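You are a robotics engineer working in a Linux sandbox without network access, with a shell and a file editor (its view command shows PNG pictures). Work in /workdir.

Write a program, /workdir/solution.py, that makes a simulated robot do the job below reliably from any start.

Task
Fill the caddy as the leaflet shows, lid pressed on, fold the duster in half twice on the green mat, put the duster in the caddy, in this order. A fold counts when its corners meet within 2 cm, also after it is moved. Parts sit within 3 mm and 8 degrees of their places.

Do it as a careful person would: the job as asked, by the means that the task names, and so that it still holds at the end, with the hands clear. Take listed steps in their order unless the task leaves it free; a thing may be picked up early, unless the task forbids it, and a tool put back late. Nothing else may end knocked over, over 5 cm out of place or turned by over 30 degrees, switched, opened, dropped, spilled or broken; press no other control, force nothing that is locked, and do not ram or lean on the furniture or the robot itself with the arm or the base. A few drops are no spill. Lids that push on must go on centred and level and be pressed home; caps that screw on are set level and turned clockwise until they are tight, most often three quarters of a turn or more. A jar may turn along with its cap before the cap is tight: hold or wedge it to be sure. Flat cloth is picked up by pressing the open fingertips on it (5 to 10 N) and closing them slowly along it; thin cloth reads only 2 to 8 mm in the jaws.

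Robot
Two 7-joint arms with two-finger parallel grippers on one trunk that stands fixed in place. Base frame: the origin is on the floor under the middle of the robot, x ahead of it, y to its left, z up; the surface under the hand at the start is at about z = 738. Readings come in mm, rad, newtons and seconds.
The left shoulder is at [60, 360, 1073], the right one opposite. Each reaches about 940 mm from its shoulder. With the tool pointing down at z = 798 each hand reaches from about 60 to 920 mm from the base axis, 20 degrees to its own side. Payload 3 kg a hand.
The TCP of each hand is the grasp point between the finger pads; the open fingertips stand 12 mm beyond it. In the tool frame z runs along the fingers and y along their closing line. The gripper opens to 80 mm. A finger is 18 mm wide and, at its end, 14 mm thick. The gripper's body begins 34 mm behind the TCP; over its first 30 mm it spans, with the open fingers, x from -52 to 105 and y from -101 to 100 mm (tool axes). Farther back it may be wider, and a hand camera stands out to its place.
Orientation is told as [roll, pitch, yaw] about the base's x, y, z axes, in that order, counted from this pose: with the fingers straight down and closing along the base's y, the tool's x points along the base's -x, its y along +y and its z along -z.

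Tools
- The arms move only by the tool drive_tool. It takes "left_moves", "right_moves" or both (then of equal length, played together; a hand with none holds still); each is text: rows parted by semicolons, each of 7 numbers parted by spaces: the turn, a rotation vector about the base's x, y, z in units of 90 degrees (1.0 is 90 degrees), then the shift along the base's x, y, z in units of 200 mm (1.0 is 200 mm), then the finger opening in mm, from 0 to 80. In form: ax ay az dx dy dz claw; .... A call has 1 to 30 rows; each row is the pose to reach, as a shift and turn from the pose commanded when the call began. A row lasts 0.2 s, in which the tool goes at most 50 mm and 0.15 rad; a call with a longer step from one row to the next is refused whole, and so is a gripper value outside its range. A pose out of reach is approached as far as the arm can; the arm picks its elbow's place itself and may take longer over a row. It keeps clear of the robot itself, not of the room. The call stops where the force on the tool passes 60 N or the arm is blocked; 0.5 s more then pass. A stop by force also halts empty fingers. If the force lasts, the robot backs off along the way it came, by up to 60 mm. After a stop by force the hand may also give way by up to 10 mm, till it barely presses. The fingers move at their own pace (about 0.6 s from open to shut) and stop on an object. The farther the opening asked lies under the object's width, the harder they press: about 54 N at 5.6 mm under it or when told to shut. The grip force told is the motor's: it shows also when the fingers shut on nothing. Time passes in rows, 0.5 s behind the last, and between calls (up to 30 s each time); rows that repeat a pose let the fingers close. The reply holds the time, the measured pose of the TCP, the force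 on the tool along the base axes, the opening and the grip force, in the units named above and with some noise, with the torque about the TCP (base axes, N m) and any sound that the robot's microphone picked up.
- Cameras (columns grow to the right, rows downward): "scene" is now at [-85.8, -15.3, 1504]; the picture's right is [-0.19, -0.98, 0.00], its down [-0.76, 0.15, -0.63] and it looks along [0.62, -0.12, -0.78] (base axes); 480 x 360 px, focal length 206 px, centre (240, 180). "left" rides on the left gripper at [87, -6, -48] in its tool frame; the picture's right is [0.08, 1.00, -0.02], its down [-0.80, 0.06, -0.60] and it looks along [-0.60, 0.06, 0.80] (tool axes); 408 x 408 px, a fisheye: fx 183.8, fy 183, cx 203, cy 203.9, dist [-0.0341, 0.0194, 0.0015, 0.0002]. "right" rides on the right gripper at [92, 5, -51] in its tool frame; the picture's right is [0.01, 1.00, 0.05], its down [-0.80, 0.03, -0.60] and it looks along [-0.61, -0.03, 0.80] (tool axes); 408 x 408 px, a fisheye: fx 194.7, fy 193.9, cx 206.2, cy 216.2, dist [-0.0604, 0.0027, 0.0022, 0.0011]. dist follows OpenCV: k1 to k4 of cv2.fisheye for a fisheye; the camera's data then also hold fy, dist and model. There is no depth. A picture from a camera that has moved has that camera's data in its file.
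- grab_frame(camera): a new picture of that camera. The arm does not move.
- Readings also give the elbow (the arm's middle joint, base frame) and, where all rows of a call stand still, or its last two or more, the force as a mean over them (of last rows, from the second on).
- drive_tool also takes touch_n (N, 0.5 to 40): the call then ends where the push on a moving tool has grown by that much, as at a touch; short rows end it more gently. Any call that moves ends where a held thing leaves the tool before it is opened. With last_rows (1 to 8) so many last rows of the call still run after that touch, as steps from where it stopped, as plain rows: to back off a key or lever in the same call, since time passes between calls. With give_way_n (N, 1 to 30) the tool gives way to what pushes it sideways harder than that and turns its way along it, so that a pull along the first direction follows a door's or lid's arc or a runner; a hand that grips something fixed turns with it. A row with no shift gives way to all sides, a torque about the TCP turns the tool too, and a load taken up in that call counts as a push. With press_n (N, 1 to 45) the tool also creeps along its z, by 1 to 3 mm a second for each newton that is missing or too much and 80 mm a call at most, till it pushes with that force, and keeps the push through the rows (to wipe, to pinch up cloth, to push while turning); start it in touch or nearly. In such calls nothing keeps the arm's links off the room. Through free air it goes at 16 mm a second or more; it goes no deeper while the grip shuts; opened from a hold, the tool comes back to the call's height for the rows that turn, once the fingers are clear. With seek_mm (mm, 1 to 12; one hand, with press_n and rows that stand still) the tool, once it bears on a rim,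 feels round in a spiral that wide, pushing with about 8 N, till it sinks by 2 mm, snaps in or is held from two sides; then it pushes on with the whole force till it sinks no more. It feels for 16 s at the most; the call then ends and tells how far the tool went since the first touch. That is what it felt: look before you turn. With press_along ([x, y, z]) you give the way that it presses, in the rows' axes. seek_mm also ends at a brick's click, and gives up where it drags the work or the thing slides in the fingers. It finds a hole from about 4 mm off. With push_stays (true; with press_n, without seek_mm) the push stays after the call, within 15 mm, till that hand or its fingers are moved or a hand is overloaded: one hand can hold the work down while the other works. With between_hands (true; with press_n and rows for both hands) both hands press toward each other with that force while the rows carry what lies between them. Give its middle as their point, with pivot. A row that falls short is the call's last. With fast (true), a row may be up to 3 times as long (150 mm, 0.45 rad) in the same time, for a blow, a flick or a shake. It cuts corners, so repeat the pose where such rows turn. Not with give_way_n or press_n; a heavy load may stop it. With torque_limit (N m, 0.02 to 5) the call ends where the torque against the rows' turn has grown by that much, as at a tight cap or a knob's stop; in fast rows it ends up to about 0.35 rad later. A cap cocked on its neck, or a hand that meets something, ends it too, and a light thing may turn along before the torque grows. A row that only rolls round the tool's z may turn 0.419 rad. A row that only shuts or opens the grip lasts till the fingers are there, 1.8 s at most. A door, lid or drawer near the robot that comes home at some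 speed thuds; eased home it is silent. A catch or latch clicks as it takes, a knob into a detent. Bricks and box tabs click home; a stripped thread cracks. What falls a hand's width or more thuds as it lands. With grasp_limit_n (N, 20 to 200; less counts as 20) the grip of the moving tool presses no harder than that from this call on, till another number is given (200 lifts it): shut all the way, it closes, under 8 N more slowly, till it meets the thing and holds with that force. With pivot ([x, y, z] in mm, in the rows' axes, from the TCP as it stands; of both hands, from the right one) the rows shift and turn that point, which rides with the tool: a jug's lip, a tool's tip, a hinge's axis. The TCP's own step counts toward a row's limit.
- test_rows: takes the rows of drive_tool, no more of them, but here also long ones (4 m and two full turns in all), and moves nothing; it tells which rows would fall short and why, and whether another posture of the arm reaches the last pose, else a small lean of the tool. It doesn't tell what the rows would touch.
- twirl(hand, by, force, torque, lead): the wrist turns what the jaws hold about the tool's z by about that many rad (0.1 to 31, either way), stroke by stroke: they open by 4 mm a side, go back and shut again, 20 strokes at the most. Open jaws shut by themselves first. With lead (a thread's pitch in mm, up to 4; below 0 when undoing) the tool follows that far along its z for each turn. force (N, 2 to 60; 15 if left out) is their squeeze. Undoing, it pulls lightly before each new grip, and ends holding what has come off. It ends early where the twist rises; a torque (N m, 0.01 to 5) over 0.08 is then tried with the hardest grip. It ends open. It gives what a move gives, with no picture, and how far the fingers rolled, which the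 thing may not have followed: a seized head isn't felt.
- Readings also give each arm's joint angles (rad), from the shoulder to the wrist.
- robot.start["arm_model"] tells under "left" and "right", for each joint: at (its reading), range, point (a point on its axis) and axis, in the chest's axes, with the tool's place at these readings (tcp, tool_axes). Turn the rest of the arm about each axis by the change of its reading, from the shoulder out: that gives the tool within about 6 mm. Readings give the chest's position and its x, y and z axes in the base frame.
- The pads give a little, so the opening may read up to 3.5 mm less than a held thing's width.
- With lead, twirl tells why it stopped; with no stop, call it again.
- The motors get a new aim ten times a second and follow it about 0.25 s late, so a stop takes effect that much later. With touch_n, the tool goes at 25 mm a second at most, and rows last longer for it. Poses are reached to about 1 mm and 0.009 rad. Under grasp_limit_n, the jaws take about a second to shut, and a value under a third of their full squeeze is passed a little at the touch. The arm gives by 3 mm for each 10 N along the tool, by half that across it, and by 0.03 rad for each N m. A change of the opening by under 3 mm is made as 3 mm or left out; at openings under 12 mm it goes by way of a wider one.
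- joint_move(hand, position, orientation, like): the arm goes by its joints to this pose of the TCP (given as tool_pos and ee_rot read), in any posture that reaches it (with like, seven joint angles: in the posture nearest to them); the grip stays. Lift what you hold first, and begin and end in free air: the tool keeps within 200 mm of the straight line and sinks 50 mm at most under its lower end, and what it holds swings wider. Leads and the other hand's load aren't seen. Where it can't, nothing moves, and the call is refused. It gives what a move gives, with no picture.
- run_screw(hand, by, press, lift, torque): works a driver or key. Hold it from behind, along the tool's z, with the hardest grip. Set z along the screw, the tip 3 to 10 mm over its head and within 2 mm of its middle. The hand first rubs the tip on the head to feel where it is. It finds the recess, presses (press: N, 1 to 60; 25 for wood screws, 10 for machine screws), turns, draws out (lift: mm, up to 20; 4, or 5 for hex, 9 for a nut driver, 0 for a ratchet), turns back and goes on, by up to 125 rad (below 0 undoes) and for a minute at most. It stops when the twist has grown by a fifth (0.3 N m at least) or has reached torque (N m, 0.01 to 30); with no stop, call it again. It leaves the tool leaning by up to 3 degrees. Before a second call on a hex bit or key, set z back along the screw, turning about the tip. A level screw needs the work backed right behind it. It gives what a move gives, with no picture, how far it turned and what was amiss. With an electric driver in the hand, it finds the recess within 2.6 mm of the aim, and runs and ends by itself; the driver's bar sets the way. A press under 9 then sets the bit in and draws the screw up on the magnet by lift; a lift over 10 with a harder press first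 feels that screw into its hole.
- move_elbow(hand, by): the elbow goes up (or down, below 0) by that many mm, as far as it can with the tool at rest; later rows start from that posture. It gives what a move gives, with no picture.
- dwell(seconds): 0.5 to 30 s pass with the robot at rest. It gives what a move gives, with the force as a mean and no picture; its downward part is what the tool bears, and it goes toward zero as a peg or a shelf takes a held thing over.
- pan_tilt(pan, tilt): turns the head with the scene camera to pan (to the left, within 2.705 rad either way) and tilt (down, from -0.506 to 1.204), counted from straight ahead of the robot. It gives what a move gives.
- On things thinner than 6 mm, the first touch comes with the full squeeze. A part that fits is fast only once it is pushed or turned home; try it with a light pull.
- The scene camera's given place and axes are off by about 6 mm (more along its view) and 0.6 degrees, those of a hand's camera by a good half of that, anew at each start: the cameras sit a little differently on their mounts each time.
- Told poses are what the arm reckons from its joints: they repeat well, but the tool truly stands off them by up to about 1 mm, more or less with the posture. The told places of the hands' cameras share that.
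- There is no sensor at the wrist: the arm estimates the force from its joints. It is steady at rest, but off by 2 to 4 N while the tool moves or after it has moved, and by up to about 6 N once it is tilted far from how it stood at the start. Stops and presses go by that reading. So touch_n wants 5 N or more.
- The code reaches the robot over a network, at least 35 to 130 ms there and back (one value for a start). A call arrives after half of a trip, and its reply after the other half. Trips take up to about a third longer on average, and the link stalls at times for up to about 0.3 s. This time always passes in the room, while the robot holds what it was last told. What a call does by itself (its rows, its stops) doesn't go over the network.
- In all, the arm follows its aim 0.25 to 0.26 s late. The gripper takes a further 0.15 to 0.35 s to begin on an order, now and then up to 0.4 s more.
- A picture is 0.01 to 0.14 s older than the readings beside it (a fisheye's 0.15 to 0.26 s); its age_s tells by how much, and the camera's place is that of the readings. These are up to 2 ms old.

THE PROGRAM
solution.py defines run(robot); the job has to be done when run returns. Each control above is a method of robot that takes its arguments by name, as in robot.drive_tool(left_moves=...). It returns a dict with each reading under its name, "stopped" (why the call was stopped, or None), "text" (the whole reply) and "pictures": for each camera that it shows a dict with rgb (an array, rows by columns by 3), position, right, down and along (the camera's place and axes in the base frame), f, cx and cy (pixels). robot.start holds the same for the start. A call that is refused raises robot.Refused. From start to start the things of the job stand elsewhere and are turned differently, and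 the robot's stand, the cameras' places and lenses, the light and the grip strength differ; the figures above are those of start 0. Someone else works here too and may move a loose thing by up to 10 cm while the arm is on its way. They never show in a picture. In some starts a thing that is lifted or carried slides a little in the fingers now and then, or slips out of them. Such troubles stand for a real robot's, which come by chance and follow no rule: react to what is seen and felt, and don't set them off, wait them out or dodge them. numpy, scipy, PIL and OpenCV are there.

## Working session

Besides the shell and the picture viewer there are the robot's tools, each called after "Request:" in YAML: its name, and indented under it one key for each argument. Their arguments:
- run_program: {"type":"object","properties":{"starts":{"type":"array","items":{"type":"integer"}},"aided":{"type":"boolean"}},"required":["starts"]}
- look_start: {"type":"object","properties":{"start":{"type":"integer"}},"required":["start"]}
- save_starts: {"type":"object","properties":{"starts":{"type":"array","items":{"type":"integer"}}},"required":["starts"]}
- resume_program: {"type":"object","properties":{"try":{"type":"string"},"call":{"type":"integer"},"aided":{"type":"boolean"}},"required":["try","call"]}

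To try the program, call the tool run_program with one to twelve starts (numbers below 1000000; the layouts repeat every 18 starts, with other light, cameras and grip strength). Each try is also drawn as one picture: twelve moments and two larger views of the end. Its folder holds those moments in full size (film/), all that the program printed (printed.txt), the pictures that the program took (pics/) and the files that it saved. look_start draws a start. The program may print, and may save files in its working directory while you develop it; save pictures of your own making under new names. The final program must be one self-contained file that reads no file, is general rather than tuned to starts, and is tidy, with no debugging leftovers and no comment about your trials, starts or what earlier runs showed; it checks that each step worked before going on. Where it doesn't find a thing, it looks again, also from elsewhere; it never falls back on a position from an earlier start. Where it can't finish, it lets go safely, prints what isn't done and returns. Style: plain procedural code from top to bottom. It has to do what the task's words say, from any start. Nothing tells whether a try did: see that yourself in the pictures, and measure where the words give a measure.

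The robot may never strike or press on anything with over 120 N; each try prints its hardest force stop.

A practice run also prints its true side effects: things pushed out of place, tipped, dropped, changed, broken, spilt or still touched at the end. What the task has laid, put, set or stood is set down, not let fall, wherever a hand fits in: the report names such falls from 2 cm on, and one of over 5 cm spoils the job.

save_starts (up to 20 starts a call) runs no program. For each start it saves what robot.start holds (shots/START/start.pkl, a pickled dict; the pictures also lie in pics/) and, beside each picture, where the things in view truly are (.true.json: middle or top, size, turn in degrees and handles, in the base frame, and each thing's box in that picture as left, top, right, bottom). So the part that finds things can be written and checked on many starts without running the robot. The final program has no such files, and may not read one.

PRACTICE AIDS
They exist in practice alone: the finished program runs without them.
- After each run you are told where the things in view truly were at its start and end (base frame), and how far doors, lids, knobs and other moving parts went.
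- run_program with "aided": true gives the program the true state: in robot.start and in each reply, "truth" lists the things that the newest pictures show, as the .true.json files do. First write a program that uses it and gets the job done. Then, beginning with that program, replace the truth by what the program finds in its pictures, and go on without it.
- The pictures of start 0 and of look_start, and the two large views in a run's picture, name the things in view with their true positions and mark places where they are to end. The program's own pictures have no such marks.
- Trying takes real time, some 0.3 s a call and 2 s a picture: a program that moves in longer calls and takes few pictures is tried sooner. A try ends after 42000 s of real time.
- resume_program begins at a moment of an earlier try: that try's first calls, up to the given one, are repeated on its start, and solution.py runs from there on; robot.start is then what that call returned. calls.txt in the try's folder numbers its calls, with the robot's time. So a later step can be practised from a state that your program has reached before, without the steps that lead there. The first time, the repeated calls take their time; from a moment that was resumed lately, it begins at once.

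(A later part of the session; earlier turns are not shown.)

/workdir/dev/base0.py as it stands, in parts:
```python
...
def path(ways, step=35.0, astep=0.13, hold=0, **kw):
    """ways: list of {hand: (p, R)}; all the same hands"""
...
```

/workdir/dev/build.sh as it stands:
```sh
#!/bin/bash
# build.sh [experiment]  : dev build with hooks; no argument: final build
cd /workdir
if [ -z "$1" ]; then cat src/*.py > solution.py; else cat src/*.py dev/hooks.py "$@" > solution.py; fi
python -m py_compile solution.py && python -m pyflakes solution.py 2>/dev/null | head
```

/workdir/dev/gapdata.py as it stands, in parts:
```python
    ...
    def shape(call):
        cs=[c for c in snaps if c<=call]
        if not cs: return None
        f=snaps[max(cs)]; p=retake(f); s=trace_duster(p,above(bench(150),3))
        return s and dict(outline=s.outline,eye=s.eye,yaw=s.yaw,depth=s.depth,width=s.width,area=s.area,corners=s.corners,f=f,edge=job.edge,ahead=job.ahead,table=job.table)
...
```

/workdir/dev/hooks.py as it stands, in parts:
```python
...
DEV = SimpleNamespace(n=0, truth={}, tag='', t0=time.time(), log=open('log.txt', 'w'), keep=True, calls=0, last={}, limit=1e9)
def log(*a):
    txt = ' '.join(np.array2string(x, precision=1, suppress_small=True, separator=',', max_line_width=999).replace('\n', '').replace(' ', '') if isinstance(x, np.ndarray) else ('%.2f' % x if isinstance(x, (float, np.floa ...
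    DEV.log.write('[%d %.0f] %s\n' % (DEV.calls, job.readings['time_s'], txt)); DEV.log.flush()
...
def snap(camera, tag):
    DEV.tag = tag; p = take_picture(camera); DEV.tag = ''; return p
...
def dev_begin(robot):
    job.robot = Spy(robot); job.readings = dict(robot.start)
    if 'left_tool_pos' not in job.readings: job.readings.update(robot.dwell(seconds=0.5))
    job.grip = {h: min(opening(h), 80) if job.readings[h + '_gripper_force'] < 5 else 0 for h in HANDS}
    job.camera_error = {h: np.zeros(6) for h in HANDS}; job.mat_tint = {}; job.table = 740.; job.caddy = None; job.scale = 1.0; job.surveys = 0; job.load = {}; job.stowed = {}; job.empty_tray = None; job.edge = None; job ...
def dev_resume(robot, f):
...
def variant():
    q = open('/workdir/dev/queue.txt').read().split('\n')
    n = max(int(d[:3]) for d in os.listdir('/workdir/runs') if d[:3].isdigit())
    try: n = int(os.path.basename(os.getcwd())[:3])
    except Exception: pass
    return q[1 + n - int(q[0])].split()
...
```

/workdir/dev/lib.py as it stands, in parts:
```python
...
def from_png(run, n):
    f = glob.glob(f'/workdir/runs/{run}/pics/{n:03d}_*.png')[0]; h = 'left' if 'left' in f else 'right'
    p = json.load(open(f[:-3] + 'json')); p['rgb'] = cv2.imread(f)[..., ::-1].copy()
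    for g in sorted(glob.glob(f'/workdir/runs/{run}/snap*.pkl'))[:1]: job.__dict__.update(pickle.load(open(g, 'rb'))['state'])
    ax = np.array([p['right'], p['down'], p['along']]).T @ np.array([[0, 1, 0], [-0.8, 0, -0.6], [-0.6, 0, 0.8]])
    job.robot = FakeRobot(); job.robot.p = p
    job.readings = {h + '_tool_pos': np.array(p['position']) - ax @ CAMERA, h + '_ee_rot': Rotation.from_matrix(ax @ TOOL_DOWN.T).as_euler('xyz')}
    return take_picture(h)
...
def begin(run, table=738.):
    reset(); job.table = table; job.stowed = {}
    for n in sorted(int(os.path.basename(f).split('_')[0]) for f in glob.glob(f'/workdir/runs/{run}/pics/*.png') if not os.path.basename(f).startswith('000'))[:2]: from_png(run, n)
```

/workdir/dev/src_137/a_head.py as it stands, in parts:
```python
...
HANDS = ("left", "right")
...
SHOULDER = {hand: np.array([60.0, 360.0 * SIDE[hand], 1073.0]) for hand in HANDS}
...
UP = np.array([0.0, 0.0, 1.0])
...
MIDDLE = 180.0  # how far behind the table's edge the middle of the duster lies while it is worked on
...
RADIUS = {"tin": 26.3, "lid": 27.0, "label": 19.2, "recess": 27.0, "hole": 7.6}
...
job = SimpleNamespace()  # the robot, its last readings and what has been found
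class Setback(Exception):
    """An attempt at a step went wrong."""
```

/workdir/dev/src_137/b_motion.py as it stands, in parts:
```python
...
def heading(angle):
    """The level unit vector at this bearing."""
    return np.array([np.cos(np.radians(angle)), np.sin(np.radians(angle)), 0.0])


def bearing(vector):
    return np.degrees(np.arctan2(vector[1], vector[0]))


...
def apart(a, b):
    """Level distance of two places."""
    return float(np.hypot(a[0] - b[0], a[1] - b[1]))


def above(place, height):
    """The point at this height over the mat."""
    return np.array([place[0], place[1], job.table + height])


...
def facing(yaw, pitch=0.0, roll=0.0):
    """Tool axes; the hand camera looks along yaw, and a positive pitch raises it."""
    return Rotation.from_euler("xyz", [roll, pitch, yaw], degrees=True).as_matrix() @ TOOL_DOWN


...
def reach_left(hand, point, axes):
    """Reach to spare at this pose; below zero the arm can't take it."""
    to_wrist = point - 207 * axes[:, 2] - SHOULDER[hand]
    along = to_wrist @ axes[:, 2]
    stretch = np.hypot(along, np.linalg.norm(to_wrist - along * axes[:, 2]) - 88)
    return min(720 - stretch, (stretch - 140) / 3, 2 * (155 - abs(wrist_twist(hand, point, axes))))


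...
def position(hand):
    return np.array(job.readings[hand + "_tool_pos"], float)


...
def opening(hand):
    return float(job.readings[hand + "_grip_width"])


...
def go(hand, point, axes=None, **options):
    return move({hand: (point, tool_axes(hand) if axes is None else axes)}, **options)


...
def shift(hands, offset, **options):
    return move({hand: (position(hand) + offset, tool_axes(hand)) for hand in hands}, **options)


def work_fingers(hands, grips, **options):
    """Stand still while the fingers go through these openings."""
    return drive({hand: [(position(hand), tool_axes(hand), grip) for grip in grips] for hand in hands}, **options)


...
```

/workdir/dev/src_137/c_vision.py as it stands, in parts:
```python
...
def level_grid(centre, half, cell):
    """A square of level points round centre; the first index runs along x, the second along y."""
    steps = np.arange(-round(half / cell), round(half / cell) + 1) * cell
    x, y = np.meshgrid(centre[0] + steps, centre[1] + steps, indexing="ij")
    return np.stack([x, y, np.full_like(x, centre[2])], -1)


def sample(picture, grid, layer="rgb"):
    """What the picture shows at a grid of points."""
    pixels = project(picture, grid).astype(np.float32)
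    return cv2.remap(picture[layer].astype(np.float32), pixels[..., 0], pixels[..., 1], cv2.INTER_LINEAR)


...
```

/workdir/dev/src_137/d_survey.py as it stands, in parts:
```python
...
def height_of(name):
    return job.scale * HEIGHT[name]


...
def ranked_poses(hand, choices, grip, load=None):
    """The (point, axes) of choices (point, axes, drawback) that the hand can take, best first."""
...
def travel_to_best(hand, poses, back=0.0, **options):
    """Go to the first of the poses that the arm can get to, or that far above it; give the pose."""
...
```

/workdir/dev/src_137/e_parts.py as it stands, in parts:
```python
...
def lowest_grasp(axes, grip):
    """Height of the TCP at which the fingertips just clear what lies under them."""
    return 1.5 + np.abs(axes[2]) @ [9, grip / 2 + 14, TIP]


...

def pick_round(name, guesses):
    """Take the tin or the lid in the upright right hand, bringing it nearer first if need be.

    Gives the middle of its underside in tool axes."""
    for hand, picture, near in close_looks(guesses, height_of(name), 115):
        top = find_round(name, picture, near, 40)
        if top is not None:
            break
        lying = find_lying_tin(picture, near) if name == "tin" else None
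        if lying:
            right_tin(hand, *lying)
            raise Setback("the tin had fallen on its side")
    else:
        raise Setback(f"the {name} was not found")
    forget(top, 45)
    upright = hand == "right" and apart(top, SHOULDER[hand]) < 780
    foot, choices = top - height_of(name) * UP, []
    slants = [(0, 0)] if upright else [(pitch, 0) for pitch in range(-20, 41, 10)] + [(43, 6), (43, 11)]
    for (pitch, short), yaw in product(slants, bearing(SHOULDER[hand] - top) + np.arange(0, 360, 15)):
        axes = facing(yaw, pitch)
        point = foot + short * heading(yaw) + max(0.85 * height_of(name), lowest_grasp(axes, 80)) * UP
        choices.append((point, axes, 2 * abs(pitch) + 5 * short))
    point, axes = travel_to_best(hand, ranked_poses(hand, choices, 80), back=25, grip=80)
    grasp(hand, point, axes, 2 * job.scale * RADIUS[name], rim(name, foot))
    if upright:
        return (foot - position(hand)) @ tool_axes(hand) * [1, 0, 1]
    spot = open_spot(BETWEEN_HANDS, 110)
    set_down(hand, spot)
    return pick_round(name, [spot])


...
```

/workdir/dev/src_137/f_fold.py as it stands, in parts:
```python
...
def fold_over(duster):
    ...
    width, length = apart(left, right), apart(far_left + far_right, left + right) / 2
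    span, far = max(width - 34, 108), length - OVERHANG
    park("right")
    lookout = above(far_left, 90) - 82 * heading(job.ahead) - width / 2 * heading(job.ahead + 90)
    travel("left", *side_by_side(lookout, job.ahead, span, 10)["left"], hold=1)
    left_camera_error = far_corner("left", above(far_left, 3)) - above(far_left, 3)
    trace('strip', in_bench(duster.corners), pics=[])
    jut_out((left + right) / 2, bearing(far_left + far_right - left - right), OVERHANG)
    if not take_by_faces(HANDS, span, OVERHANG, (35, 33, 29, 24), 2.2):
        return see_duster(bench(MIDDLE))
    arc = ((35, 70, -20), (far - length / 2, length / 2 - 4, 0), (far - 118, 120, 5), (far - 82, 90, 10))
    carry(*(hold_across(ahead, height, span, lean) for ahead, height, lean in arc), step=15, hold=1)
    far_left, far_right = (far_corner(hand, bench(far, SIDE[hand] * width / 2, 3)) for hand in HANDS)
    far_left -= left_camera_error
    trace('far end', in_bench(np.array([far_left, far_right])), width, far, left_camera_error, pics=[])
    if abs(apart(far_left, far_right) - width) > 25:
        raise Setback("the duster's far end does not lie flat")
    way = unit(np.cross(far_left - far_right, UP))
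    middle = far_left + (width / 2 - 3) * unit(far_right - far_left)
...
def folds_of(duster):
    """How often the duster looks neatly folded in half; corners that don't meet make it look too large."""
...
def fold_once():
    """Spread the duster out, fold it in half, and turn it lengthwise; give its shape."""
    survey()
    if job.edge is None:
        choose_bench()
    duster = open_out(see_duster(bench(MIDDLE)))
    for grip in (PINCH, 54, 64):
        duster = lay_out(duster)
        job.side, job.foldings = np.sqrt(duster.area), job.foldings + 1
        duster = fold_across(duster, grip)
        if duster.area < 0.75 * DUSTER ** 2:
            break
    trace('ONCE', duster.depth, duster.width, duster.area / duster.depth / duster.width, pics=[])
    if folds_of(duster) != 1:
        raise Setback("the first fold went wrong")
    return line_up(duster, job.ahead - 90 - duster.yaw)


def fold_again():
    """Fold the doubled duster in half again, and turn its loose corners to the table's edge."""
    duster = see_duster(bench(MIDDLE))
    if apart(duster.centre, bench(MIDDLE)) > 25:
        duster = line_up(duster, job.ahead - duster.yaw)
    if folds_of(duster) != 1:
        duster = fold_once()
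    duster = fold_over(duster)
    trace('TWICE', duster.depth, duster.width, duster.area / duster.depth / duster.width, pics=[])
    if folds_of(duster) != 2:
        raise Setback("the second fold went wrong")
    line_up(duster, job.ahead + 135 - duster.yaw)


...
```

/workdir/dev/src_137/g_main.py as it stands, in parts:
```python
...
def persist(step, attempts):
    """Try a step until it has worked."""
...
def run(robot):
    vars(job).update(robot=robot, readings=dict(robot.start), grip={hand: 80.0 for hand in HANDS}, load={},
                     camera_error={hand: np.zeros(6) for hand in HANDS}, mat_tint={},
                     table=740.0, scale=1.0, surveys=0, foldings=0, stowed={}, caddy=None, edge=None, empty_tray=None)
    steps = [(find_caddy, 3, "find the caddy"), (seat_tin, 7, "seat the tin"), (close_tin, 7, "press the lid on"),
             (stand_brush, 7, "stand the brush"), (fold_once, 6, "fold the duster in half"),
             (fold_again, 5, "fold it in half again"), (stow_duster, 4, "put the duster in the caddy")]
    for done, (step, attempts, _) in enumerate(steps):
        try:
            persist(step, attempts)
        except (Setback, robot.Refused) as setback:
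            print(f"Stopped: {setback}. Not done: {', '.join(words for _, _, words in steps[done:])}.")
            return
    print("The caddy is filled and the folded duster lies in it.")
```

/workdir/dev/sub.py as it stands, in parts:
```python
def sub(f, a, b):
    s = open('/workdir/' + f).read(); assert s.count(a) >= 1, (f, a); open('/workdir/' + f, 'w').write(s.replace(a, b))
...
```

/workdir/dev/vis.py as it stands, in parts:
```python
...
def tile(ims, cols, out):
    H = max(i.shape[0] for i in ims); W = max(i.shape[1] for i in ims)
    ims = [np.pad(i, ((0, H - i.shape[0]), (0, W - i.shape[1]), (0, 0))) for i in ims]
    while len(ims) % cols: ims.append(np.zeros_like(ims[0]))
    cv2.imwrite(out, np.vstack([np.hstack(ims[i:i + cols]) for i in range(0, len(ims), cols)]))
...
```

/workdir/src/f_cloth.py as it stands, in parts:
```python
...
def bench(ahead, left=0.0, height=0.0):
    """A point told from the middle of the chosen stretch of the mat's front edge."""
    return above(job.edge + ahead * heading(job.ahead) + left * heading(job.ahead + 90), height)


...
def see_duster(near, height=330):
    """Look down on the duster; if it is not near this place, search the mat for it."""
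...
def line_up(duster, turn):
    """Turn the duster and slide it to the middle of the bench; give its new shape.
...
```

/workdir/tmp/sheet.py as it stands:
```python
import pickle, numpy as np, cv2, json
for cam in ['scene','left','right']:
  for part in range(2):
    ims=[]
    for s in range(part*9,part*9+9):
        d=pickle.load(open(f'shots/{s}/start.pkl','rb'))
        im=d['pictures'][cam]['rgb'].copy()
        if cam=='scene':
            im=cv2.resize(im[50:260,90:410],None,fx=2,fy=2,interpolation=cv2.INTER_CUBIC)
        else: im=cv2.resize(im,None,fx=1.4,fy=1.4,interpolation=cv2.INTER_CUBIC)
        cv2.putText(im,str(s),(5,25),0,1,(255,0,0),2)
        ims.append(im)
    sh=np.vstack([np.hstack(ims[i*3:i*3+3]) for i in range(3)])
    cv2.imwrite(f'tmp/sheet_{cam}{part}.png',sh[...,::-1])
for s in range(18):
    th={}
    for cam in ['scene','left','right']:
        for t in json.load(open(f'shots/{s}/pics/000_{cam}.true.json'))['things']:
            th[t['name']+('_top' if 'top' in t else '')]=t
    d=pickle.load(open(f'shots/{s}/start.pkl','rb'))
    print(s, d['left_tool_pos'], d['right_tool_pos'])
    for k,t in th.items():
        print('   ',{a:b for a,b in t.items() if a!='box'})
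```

```bash
cd /workdir && cat dev/sub.py && cat > tmp/e.py <<'E'
import sys; sys.path.insert(0,'/workdir/dev')
from sub import sub
sub('e_parts.py', '''def pick_round(name, guesses):''', '''def round_grasp(name, foot, yaw, pitch, short=0):
    """The pose that grips the tin or the lid, that far short of its middle."""
    axes = facing(yaw, pitch)
    return foot + short * heading(yaw) + max(0.85 * height_of(name), lowest_grasp(axes, 80)) * UP, axes


def draw_nearer(hand, name, foot):
    """Nip a part at the end of the arm's reach by its near side, and slide it toward the robot; give its place."""
    inward = bearing(SHOULDER[hand] - foot)
    poses = [round_grasp(name, foot, inward, 50, short) for short in range(10, 32, 2)]
    point, axes = travel_to_best(hand, [pose for pose in poses if reach_left(hand, *pose) > 1], back=25, grip=80)
    go(hand, point, axes, step=5, hold=2, touch_n=8)
    work_fingers([hand], [0, 0], grasp_limit_n=20)
    log('nipped', apart(foot, SHOULDER[hand]), apart(point, foot), position(hand) - point, opening(hand))
    shift([hand], 60 * heading(inward), step=6)
    caught = opening(hand) > job.scale * RADIUS[name]
    work_fingers([hand], [80, 80])
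    shift([hand], 110 * UP)
    if not caught:
        raise Setback(f"the {name} stands out of reach")
    return foot + 60 * heading(inward)


def pick_round(name, guesses):''')
sub('e_parts.py', '''    foot, choices = top - height_of(name) * UP, []
    slants = [(0, 0)] if upright else [(pitch, 0) for pitch in range(-20, 41, 10)] + [(43, 6), (43, 11)]
    for (pitch, short), yaw in product(slants, bearing(SHOULDER[hand] - top) + np.arange(0, 360, 15)):
        axes = facing(yaw, pitch)
        point = foot + short * heading(yaw) + max(0.85 * height_of(name), lowest_grasp(axes, 80)) * UP
        choices.append((point, axes, 2 * abs(pitch) + 5 * short))
    point, axes = travel_to_best(hand, ranked_poses(hand, choices, 80), back=25, grip=80)
''', '''    foot, yaws = top - height_of(name) * UP, bearing(SHOULDER[hand] - top) + np.arange(0, 360, 15)
    slants = [(0, 0)] if upright else [(pitch, 0) for pitch in range(-20, 41, 10)] + [(43, 6), (43, 11)]
    poses = ranked_poses(hand, [(*round_grasp(name, foot, yaw, pitch, short), 2 * abs(pitch) + 5 * short)
                                for (pitch, short), yaw in product(slants, yaws)], 80)
    if not poses and apart(top, SHOULDER[hand]) > 850:
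        return pick_round(name, [draw_nearer(hand, name, foot)])
    point, axes = travel_to_best(hand, poses, back=25, grip=80)
''')
E
python tmp/e.py; cat > dev/x_fill.py <<'E'
def run(robot):
    try:
        dev_begin(robot); DEV.keep = False; DEV.limit = job.readings['time_s'] + 300; DEV.short = 1
        persist(find_caddy, 3)
        persist(seat_tin, 2); log('SEATED')
    except Exception as e:
        log('CRASH', traceback.format_exc()[-600:])
    DEV.keep = True; snap('right', 'end')
E
dev/build.sh dev/x_fill.py
```

```text
def sub(f, a, b):
    s = open('/workdir/' + f).read(); assert s.count(a) >= 1, (f, a); open('/workdir/' + f, 'w').write(s.replace(a, b))
def cut(f, a, b, new=''):
    s = open('/workdir/' + f).read(); i = s.index(a); j = s.index(b, i) if b else len(s); open('/workdir/' + f, 'w').write(s[:i] + new + s[j:])Traceback (most recent call last):
  File "/workdir/tmp/e.py", line 3, in <module>
    sub('e_parts.py', '''def pick_round(name, guesses):''', '''def round_grasp(name, foot, yaw, pitch, short=0):
    ~~~^^^^^^^^^^^^^^^^^^^^^^^^^^^^^^^^^^^^^^^^^^^^^^^^^^^^^^^^^^^^^^^^^^^^^^^^^^^^^^^^^^^^^^^^^^^^^^^^^^^^^^^^^
        """The pose that grips the tin or the lid, that far short of its middle."""
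        ^^^^^^^^^^^^^^^^^^^^^^^^^^^^^^^^^^^^^^^^^^^^^^^^^^^^^^^^^^^^^^^^^^^^^^^^^^^
    ...<20 lines>...
    
    
    def pick_round(name, guesses):''')
    ^^^^^^^^^^^^^^^^^^^^^^^^^^^^^^^^^^
  File "/workdir/dev/sub.py", line 2, in sub
    s = open('/workdir/' + f).read(); assert s.count(a) >= 1, (f, a); open('/workdir/' + f, 'w').write(s.replace(a, b))
        ~~~~^^^^^^^^^^^^^^^^^
FileNotFoundError: [Errno 2] No such file or directory: '/workdir/e_parts.py'
```

Request:
resume_program:
  try: "137_start4008"
  call: 237
  aided: true

```text
start 4008: the program ran to its end; ended at 505 s after 105 calls; force stops 0; side effects: none; picture: runs/138_start4008/film.png
truly, at the start (base frame, mm): wax tin middle [888.0, 204.0, 760.0], turned 60.0 degrees; wax brush middle [621.0, 274.0, 750.0], turned 11.0 degrees; tin lid middle [775.0, 309.0, 746.0], turned 46.0 degrees; duster middle [476.0, 214.0, 761.0], its own corners [[521.0, 299.0, 745.0], [576.0, 223.0, 747.0], [407.0, 204.0, 741.0], [427.0, 289.0, 741.0]], 23% lying open; green mat top [694.0, -35.0, 741.0], turned -88.0 degrees; caddy top [596.0, -336.0, 746.0], turned -93.0 degrees; waxing caddy leaflet middle [856.0, -145.0, 869.0], turned -95.0 degrees; caddy middle [560.0, -334.0, 755.0], turned -93.0 degrees
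truly, at the end (base frame, mm): wax tin middle [956.0, 216.0, 760.0], turned 60.0 degrees; wax brush middle [621.0, 274.0, 750.0], turned 11.0 degrees; tin lid middle [775.0, 309.0, 746.0], turned 46.0 degrees; duster middle [476.0, 214.0, 761.0], its own corners [[521.0, 299.0, 745.0], [576.0, 223.0, 747.0], [407.0, 204.0, 741.0], [427.0, 289.0, 741.0]], 23% lying open; green mat top [694.0, -35.0, 741.0], turned -88.0 degrees; caddy top [596.0, -336.0, 746.0], turned -93.0 degrees; ladder rung middle [500.0, -577.0, 850.0], turned -88.0 degrees; ladder rung middle [562.0, -575.0, 850.0], turned -88.0 degrees; ladder rung middle [624.0, -572.0, 850.0], turned -88.0 degrees; caddy middle [560.0, -334.0, 755.0], turned -93.0 degrees; waxing caddy leaflet middle [856.0, -145.0, 869.0], turned -95.0 degrees; rung stand middle [562.0, -575.0, 756.0], turned 2.0 degrees
Attempt 1 to seat tin failed: a place is out of the left hand's reach.
Attempt 2 to seat tin failed: a place is out of the left hand's reach.
```

```bash
cd /workdir && grep -c draw_nearer src/e_parts.py; sed -i "s#sub('e_parts.py'#sub('src/e_parts.py'#" tmp/e.py && (grep -q draw_nearer src/e_parts.py || python tmp/e.py) && dev/build.sh dev/x_fill.py; grep -c draw_nearer solution.py
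```

```text
0
2
```

Request:
resume_program:
  try: "137_start4008"
  call: 237
  aided: true

```text
start 4008: the program ran to its end; ended at 528 s after 116 calls; force stops 0; side effects: none; picture: runs/139_start4008/film.png
truly, at the start (base frame, mm): wax tin middle [888.0, 204.0, 760.0], turned 60.0 degrees; wax brush middle [621.0, 274.0, 750.0], turned 11.0 degrees; tin lid middle [775.0, 309.0, 746.0], turned 46.0 degrees; duster middle [476.0, 214.0, 761.0], its own corners [[521.0, 299.0, 745.0], [576.0, 223.0, 747.0], [407.0, 204.0, 741.0], [427.0, 289.0, 741.0]], 23% lying open; green mat top [694.0, -35.0, 741.0], turned -88.0 degrees; caddy top [596.0, -336.0, 746.0], turned -93.0 degrees; waxing caddy leaflet middle [856.0, -145.0, 869.0], turned -95.0 degrees; caddy middle [560.0, -334.0, 755.0], turned -93.0 degrees
truly, at the end (base frame, mm): wax tin middle [458.0, -285.0, 772.0], turned 55.0 degrees; wax brush middle [621.0, 274.0, 750.0], turned 11.0 degrees; tin lid middle [775.0, 309.0, 746.0], turned 46.0 degrees; duster middle [476.0, 214.0, 761.0], its own corners [[521.0, 299.0, 745.0], [576.0, 223.0, 747.0], [407.0, 204.0, 741.0], [427.0, 289.0, 741.0]], 23% lying open; green mat top [694.0, -35.0, 741.0], turned -88.0 degrees; caddy top [596.0, -336.0, 746.0], turned -93.0 degrees; caddy middle [561.0, -334.0, 755.0], turned -93.0 degrees; waxing caddy leaflet middle [856.0, -145.0, 869.0], turned -95.0 degrees; ladder rung middle [562.0, -575.0, 850.0], turned -88.0 degrees; ladder rung middle [500.0, -577.0, 850.0], turned -88.0 degrees; ladder rung middle [624.0, -572.0, 850.0], turned -88.0 degrees; rung stand middle [562.0, -575.0, 756.0], turned 2.0 degrees
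```

```bash
cd /workdir && cat runs/139_start4008/log.txt | cut -c1-260; cat runs/137_start4004/printed.txt; cat runs/137_start4011/printed.txt; cat dev/sheet.py; ls runs/137_start4004/pics | grep png | tail -30 | tr '\n' ' '
```

```text
[31 395] wound right [0.2,0.2,-0.5,2.8,-1.7,-0.1,-1.5]
[43 421] calib 12 [-0.9,-0.8,0.5] [-0.1,-0.1,-0.3] 0.59
[66 448] tin seen False False
[77 468] nipped 908.56 14.00 [0.3,0.2,0.3] 49.90
[103 515] width tin 50.20 50.20
[106 520] touched [0.9,-0.2,0.6] [-0.8,1.4,0.2]
[107 521] pressed [0.8,0.,0.5] [-1.2,0.7,1.6] 50.20
[115 528] tin seen [0.9,0.8,50.3] [0.6,0.6,-0.]
[115 528] SEATED
Attempt 1 to seat tin failed: the tin was not found.
Attempt 1 to fold again failed: the second fold went wrong.
The caddy is filled and the folded duster lies in it.
Attempt 1 to fold once failed: stopped in row 25 (right hand): the held thing left the tool; the commanded pose is now the measured one.
Attempt 2 to fold once failed: the duster does not lie flat.
Attempt 3 to fold once failed: the first fold went wrong.
The caddy is filled and the folded duster lies in it.
import sys
exec(open('/workdir/dev/lib.py').read())
run=sys.argv[1]; a=int(sys.argv[2]); b=int(sys.argv[3]); pat=sys.argv[4] if len(sys.argv)>4 else 'see_duster'
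tiles=[]
for f in sorted(glob.glob(f'/workdir/runs/{run}/snap*{pat}.pkl'))[a:b]:
    raw=pickle.load(open(f,'rb')); p=retake(f)
    A=np.arange(420,-100,-2.2); L=np.arange(260,-260,-2.2)
    g=job.edge+A[:,None,None]*heading(job.ahead)+L[None,:,None]*heading(job.ahead+90)+3*UP
    im=sample(p,g)[...,::-1].clip(0,255).astype(np.uint8).copy()
    px=lambda q:(int((260-(q-job.edge)@heading(job.ahead+90))/2.2),int((420-(q-job.edge)@heading(job.ahead))/2.2))
    d=trace_duster(p,above(bench(MIDDLE),3))
    if d:
        cv2.polylines(im,[np.array([px(q) for q in d.outline])],True,(255,255,255))
        cv2.polylines(im,[np.array([px(q) for q in rectangle(d.centre,d.yaw,d.depth,d.width)])],True,(255,0,255))
        cv2.putText(im,'%d a%.2f y%d'%(raw['call'],d.area/DUSTER**2,d.yaw-job.ahead),(2,12),0,0.45,(255,255,255))
    tiles.append(im)
while len(tiles)%6: tiles.append(np.zeros_like(tiles[0]))
cv2.imwrite('/workdir/tmp/sheet.png',np.vstack([np.hstack(tiles[i:i+6]) for i in range(0,len(tiles),6)]))
559_right.png 569_right.png 573_right.png 576_right.png 579_right.png 582_right.png 585_right.png 588_left.png 612_right.png 620_right.png 629_right.png 632_right.png 635_right.png 639_right.png 642_right.png 645_left.png 664_left.png 665_right.png 678_right.png 688_right.png 692_right.png 695_right.png 697_right.png 701_right.png 705_right.png 708_right.png 711_right.png 714_right.png 717_right.png 741_right.png 
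```

```bash
cd /workdir && ls runs/137_start4004/pics | grep png | sort -n | tail -6 | tr '\n' ' '; cat > tmp/r.py <<'E'
exec(open('/workdir/dev/lib.py').read())
run='137_start4004'
begin(run,733.)
tiles=[]
for n in (620,629,678,688,692,695,697,701,705,708,711,714,717,741):
    p=from_png(run,n)
    e=p['place']; 
    g=level_grid(above(e,4),200,1.25)[::-1,::-1]
    im=sample(p,g)[...,::-1].clip(0,255).astype(np.uint8).copy()
    im=np.clip(im*1.5,0,255).astype(np.uint8)
    cv2.putText(im,str(n),(2,14),0,0.5,(255,255,255)); tiles.append(im)
vis.tile(tiles,5,'/workdir/tmp/sheet.png')
E
python tmp/r.py
```

```text
705_right.png 708_right.png 711_right.png 714_right.png 717_right.png 741_right.png 
```

View /workdir/tmp/sheet.png

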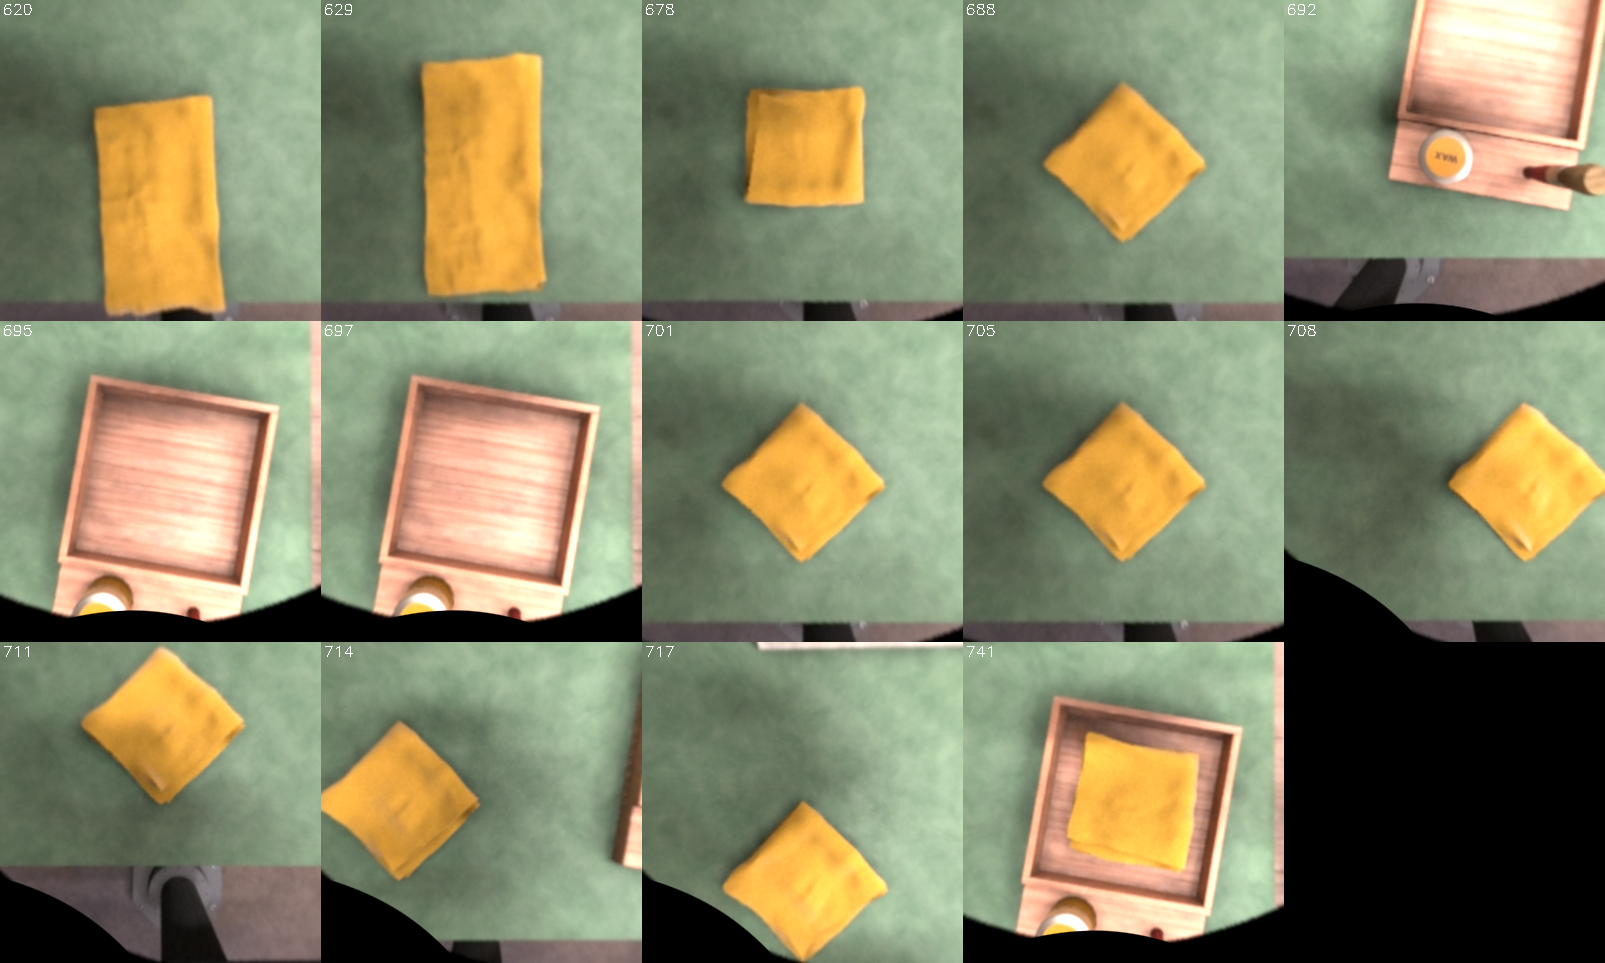

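```bash
cd /workdir && for d in runs/13[36]_*; do echo -n "${d#runs/} "; python - "$d" <<'E'
import sys,re
L=open(sys.argv[1]+'/log.txt').read().split('\n')
def last(tag):
    idx=[i for i,l in enumerate(L) if re.search(r'\] '+tag+' ',l)]
    return idx[-1] if idx else None
out=[]
for tag in ('ONCE','strip','TWICE','READY','STOWED'):
    i=last(tag)
    if i is None: out.append(tag+' -'); continue
    g=eval(L[i].split()[-1]); 
    s=sorted(g)[:2] if tag in('ONCE','strip') else max(g)
    f=L[i+1].split()[3:5] if 'folds' in L[i+1] else ''
    out.append(f'{tag} {s} {" ".join(f)}')
print(' | '.join(out))
E
done; cat > tmp/r.py <<'E'
exec(open('/workdir/dev/lib.py').read())
run='137_start4004'
begin(run,733.)
ns=sorted(int(os.path.basename(f).split('_')[0]) for f in glob.glob(f'/workdir/runs/{run}/pics/*right.png'))
tiles=[]
for n in [n for n in ns if 330<n<621]:
    p=from_png(run,n)
    e=p['place']
    if not 270<e[2]-job.table<345: continue
    g=level_grid(above(e,4),220,1.7)[::-1,::-1]
    im=sample(p,g)[...,::-1].clip(0,255).astype(np.uint8).copy()
    im=np.clip(im*1.5,0,255).astype(np.uint8)
    cv2.putText(im,str(n),(2,14),0,0.5,(255,255,255)); tiles.append(im)
vis.tile(tiles,6,'/workdir/tmp/sheet.png')
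E
python tmp/r.py
```

```text
133_start3012 ONCE [2, 2]  | strip [2, 2]  | TWICE 5  | READY 5  | STOWED 11 
133_start3013 ONCE [11, 13]  | strip [11, 13]  | TWICE 14  | READY 11  | STOWED 11 
133_start3014 ONCE [12, 15]  | strip [14, 15]  | TWICE 286  | READY - | STOWED -
133_start3015 ONCE [1, 8]  | strip [1, 9]  | TWICE 8  | READY 7  | STOWED 12 
133_start3016 ONCE - | strip - | TWICE - | READY - | STOWED -
133_start3017 ONCE [7, 11]  | strip [8, 17]  | TWICE 283  | READY - | STOWED -
133_start3018 ONCE [5, 6]  | strip [5, 6]  | TWICE 11  | READY 11  | STOWED 10 
133_start3019 ONCE - | strip - | TWICE - | READY - | STOWED -
133_start3020 ONCE [3, 4]  | strip [3, 4]  | TWICE 11  | READY 13  | STOWED 12 
133_start3021 ONCE [1, 3]  | strip [2, 2]  | TWICE 9  | READY 8  | STOWED 7 
133_start3022 ONCE [5, 6]  | strip [4, 6]  | TWICE 7  | READY 8  | STOWED 9 
133_start3023 ONCE [6, 24]  | strip [6, 24]  | TWICE 32  | READY 32  | STOWED 33 
136_start3013 ONCE [5, 16] 6.06 16.30 | strip [6, 17]  | TWICE 10 6.03 11.29 | READY 9  | STOWED 11 
136_start3016 ONCE [5, 6] 6.16 7.39 | strip [4, 6]  | TWICE 11 3.23 8.44 | READY 11  | STOWED 8 
136_start3017 ONCE [1, 4] 3.94 8.67 | strip [2, 6]  | TWICE 6 8.10 13.99 | READY 5  | STOWED 14 
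136_start3023 ONCE [1, 3] 3.90 12.47 | strip [2, 3]  | TWICE 6 2.66 7.37 | READY 6  | STOWED 12 
136_start3024 ONCE [2, 2] 6.86 11.70 | strip [2, 3]  | TWICE 6 3.44 7.62 | READY 6  | STOWED 13 
136_start3025 ONCE [6, 6] 4.77 7.97 | strip [6, 6]  | TWICE 9 6.25 11.40 | READY 10  | STOWED 13 
136_start3026 ONCE [4, 5] 7.74 12.29 | strip [5, 5]  | TWICE 9 4.28 9.92 | READY 11  | STOWED 9 
136_start3027 ONCE [5, 7] 8.19 9.20 | strip [5, 7]  | TWICE 5 5.24 9.03 | READY 5  | STOWED 8 
136_start3028 ONCE [4, 4] 5.59 9.08 | strip [4, 5]  | TWICE 7 1.08 5.59 | READY 7  | STOWED 8 
136_start3029 ONCE [4, 7] 5.68 14.65 | strip [5, 7]  | TWICE 10 3.85 8.46 | READY 9  | STOWED 15 
```

View /workdir/tmp/sheet.png

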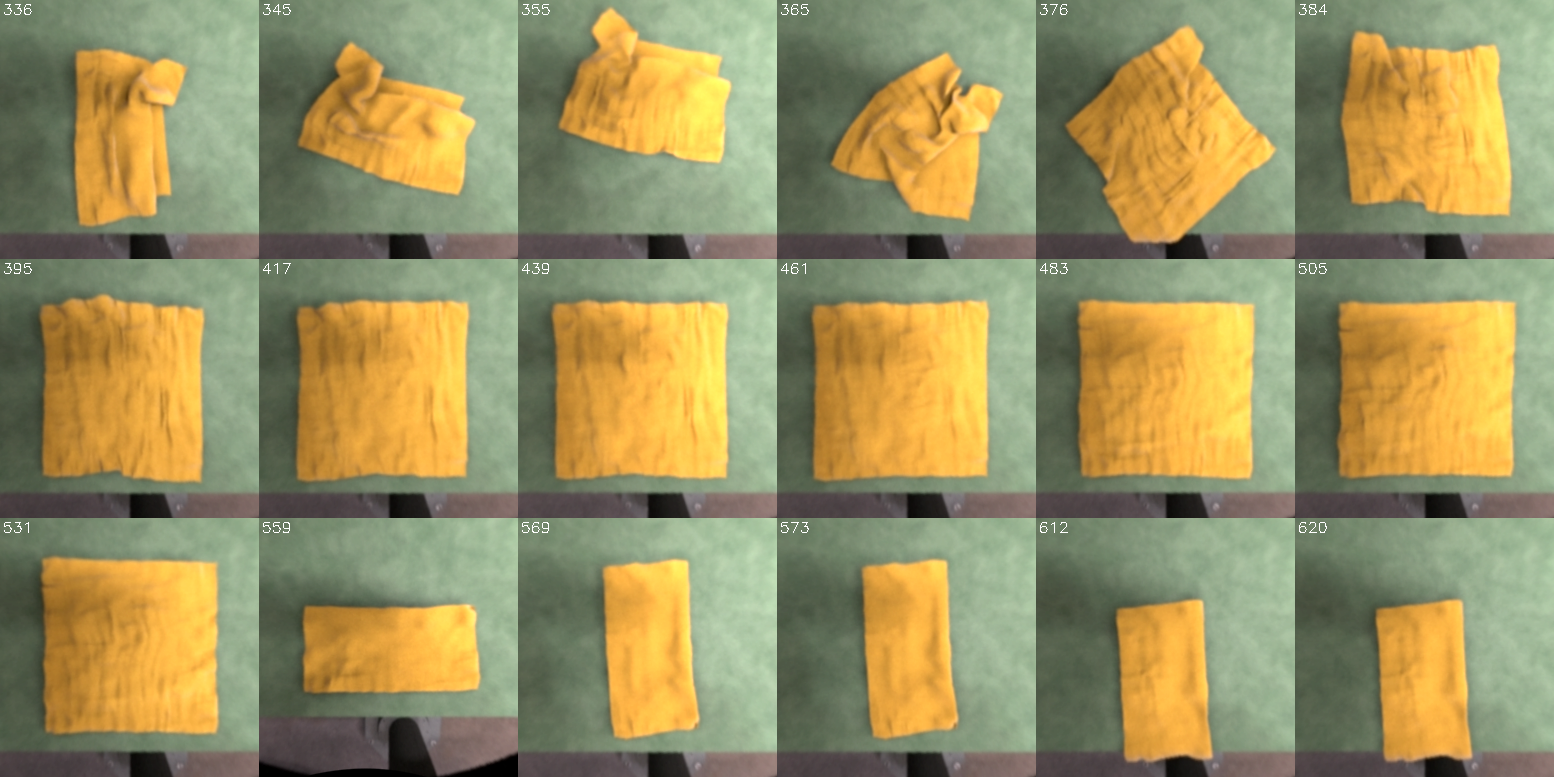

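```bash
cd /workdir && cat > tmp/r.py <<'E'
exec(open('/workdir/dev/lib.py').read())
run='137_start4004'
begin(run,733.)
tiles=[]
for n in (576,579,582,585,632,635,639,642,708,711,714,717):
    p=from_png(run,n)
    e=p['place']; 
    g=level_grid(above(e,4),80,0.45)[::-1,::-1]
    im=sample(p,g)[...,::-1]
    m=np.percentile(im[...,2],90)
    im=np.clip((im/m)**2*200,0,255).astype(np.uint8).copy()
    cv2.putText(im,str(n),(2,14),0,0.5,(255,255,255)); tiles.append(im)
vis.tile(tiles,4,'/workdir/tmp/sheet.png')
E
python tmp/r.py; python - <<'E'
import glob,re
for f in sorted(glob.glob('/workdir/runs/1[1-3]*/log.txt')):
    L=open(f).read().split('\n')
    sc=[l.split('scooped')[1].split('[')[0].split() for l in L if '] scooped' in l]
    two=[s for s in sc if len(s)==3]
    if any(min(float(s[1]),float(s[2]))<=2.2 for s in two):
        print(f.split('/')[-2], two, [ (l.split()[2], sorted(eval(l.split()[-1]))[1] if 'strip' in l else max(eval(l.split()[-1]))) for l in L if re.search(r'\] (TWICE|STOWED|strip) ',l) and '|' in l])
E
```

```text
133_start3014 [['35', '1.80', '1.80'], ['35', '1.80', '1.80']] [('strip', 15), ('TWICE', 288), ('strip', 15), ('TWICE', 286)]
133_start3017 [['33', '1.90', '2.20'], ['33', '1.90', '2.60']] [('strip', 12), ('TWICE', 287), ('strip', 17), ('TWICE', 283)]
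```

View /workdir/tmp/sheet.png

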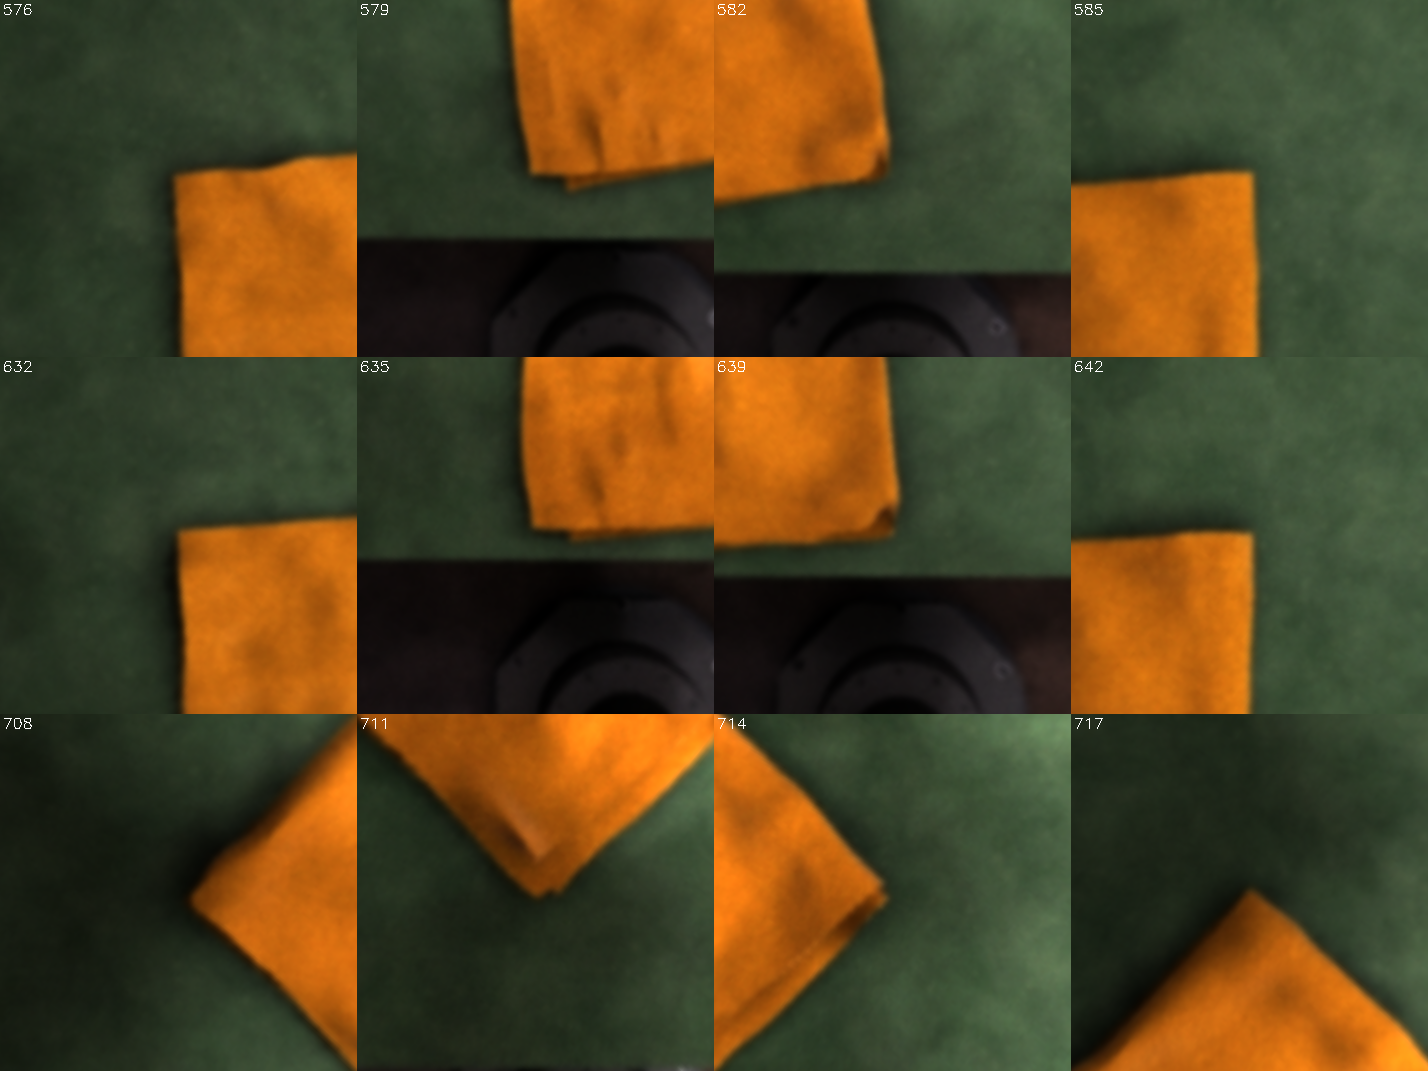

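```bash
cd /workdir && cat > tmp/r.py <<'E'
import glob,re,numpy as np
rows=[]
for f in sorted(glob.glob('/workdir/runs/1[0-3]*/log.txt')):
    sides=None
    for l in open(f):
        if '] measured ' in l:
            try: sides=np.array(eval(l.split()[3]))
            except Exception: sides=None
        if '] strip ' in l and sides is not None and '|' in l and sides.shape==(4,):
            a,b=l.split('|'); 
            try: c=np.array(eval(a.split()[3]),float); t=np.array(eval(b.split()[0]),float)
            except Exception: continue
            if c.shape!=(4,3): continue
            t=t[np.argsort(t[:,0])]
            near,far=t[0]-t[1],t[2]-t[3]
            # sides: 0 far,1 left,2 near,3 right
            rows.append((f.split('/')[-2],'n',np.linalg.norm((c[1]-c[2])[:2])-sides[3]/2,np.linalg.norm((c[1]-c[2])[:2])-sides.mean()/2,abs(near[1]),abs(near[0])))
            rows.append((f.split('/')[-2],'f',np.linalg.norm((c[0]-c[3])[:2])-sides[1]/2,np.linalg.norm((c[0]-c[3])[:2])-sides.mean()/2,abs(far[1]),abs(far[0])))
print(len(rows))
A=np.array([r[2:] for r in rows])
for lo,hi in((0,3),(3,6),(6,9),(9,12)):
    m=(A[:,2]>=lo)&(A[:,2]<hi); print(lo,hi,m.sum(),np.percentile(A[m,0],[0,10,50,90,100]).round(1),np.percentile(A[m,1],[0,10,50,90,100]).round(1))
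for r in rows:
    if r[4]>=10 or r[5]>=10: print(r[0],r[1],np.round(r[2:],1))
E
python tmp/r.py
```

```text
134
0 3 85 [-14.4  -4.4  -0.8   1.9   4.5] [-13.9  -2.9  -0.1   1.9   3.6]
3 6 34 [-6.  -3.  -0.1  2.   2.7] [-4.2 -2.4  0.3  2.6  3.2]
6 9 9 [-8.3 -3.7 -0.4  3.5  3.7] [-7.6 -3.  -0.4  3.3  5. ]
9 12 3 [-3.4 -3.4 -3.3 -2.7 -2.5] [-1.7 -1.6 -1.5 -1.  -0.9]
104_start160 n [ 1.1 -1.2  1.  10. ]
104_start169 n [-6.  -4.2  3.  13. ]
133_start3013 n [-2.5 -0.9 10.   5. ]
133_start3014 n [-14.3 -13.5   2.   10. ]
133_start3017 f [-3.9 -2.8 12.   3. ]
133_start3017 f [-3.9 -2.8 16.   6. ]
133_start3023 f [20.8 17.1 23.   9. ]
```

```bash
cd /workdir && cat > tmp/e.py <<'E'
import sys; sys.path.insert(0,'/workdir/dev')
from sub import sub
sub('src/f_fold.py', '''(35, 33, 29, 24), 2.2):
        return see_duster(bench(MIDDLE))
''', '''(35, 33, 29, 24), 2.2 if job.foldings < 5 else 0):
        raise Setback("the hands did not catch both layers of the duster")
''')
sub('src/f_fold.py', '''fold it in half, and turn it lengthwise; give its shape."""''', '''fold it in half, and turn it lengthwise."""''')
sub('src/f_fold.py', '''    return line_up(duster, job.ahead - 90 - duster.yaw)
''', '''    line_up(duster, job.ahead - 90 - duster.yaw)
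    job.doubled = True
''')
sub('src/f_fold.py', '''    """Fold the doubled duster in half again, and turn its loose corners to the table's edge."""
    duster = see_duster(bench(MIDDLE))
    if apart(duster.centre, bench(MIDDLE)) > 25:
        duster = line_up(duster, job.ahead - duster.yaw)
    if folds_of(duster) != 1:
        duster = fold_once()
''', '''    """Fold the freshly doubled duster in half again, and turn its loose corners to the table's edge."""
    if not job.doubled:
        fold_once()
    job.doubled = False
    duster = see_duster(bench(MIDDLE))
    if apart(duster.centre, bench(MIDDLE)) > 25:
        duster = line_up(duster, job.ahead - duster.yaw)
    if folds_of(duster) != 1:
        raise Setback("the first fold has not held")
''')
sub('src/g_main.py', '''                     camera_error={hand: np.zeros(6) for hand in HANDS}, mat_tint={},
                     table=740.0, scale=1.0, surveys=0, foldings=0, stowed={}, caddy=None, edge=None, empty_tray=None)''',
'''                     camera_error={hand: np.zeros(6) for hand in HANDS}, mat_tint={}, table=740.0, scale=1.0,
                     surveys=0, foldings=0, doubled=False, stowed={}, caddy=None, edge=None, empty_tray=None)''')
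sub('src/g_main.py', '(fold_again, 5,', '(fold_again, 7,')
sub('dev/hooks.py', 'job.foldings = 0;', 'job.foldings = 0; job.doubled = False;')
E
python tmp/e.py; cat dev/x_cloth.py; cat > dev/x_refold.py <<'E'
_tbf = take_by_faces
def take_by_faces(hands, span, overhang, leans, thickness):
    if len(hands) == 2 and not getattr(DEV, 'once', 0): DEV.once = 1; thickness = 9
    return _tbf(hands, span, overhang, leans, thickness)
E
cat dev/x_cloth.py >> dev/x_refold.py; dev/build.sh dev/x_refold.py; grep -h FILLED runs/136_start302[45]/log.txt
```

```text
import glob
def run(robot):
    s = os.getcwd().split('start')[-1]
    try:
        dev_resume(robot, sorted(glob.glob(f'/workdir/runs/*_start{s}/snap*filled.pkl'))[-1][14:]); DEV.limit = job.readings['time_s'] + 800
        persist(fold_once, 2); persist(fold_again, 1); persist(stow_duster, 1)
    except Exception as e:
        log('CRASH', traceback.format_exc()[-400:])
    snap('right', 'end')
[227 343] FILLED 1.00
[219 317] FILLED 1.00
```

```bash
cd /workdir && sed -i 's/+ 800/+ 2200/; s/persist(fold_again, 1)/persist(fold_again, 3)/' dev/x_refold.py && dev/build.sh dev/x_refold.py
```

```text
(no output)
```

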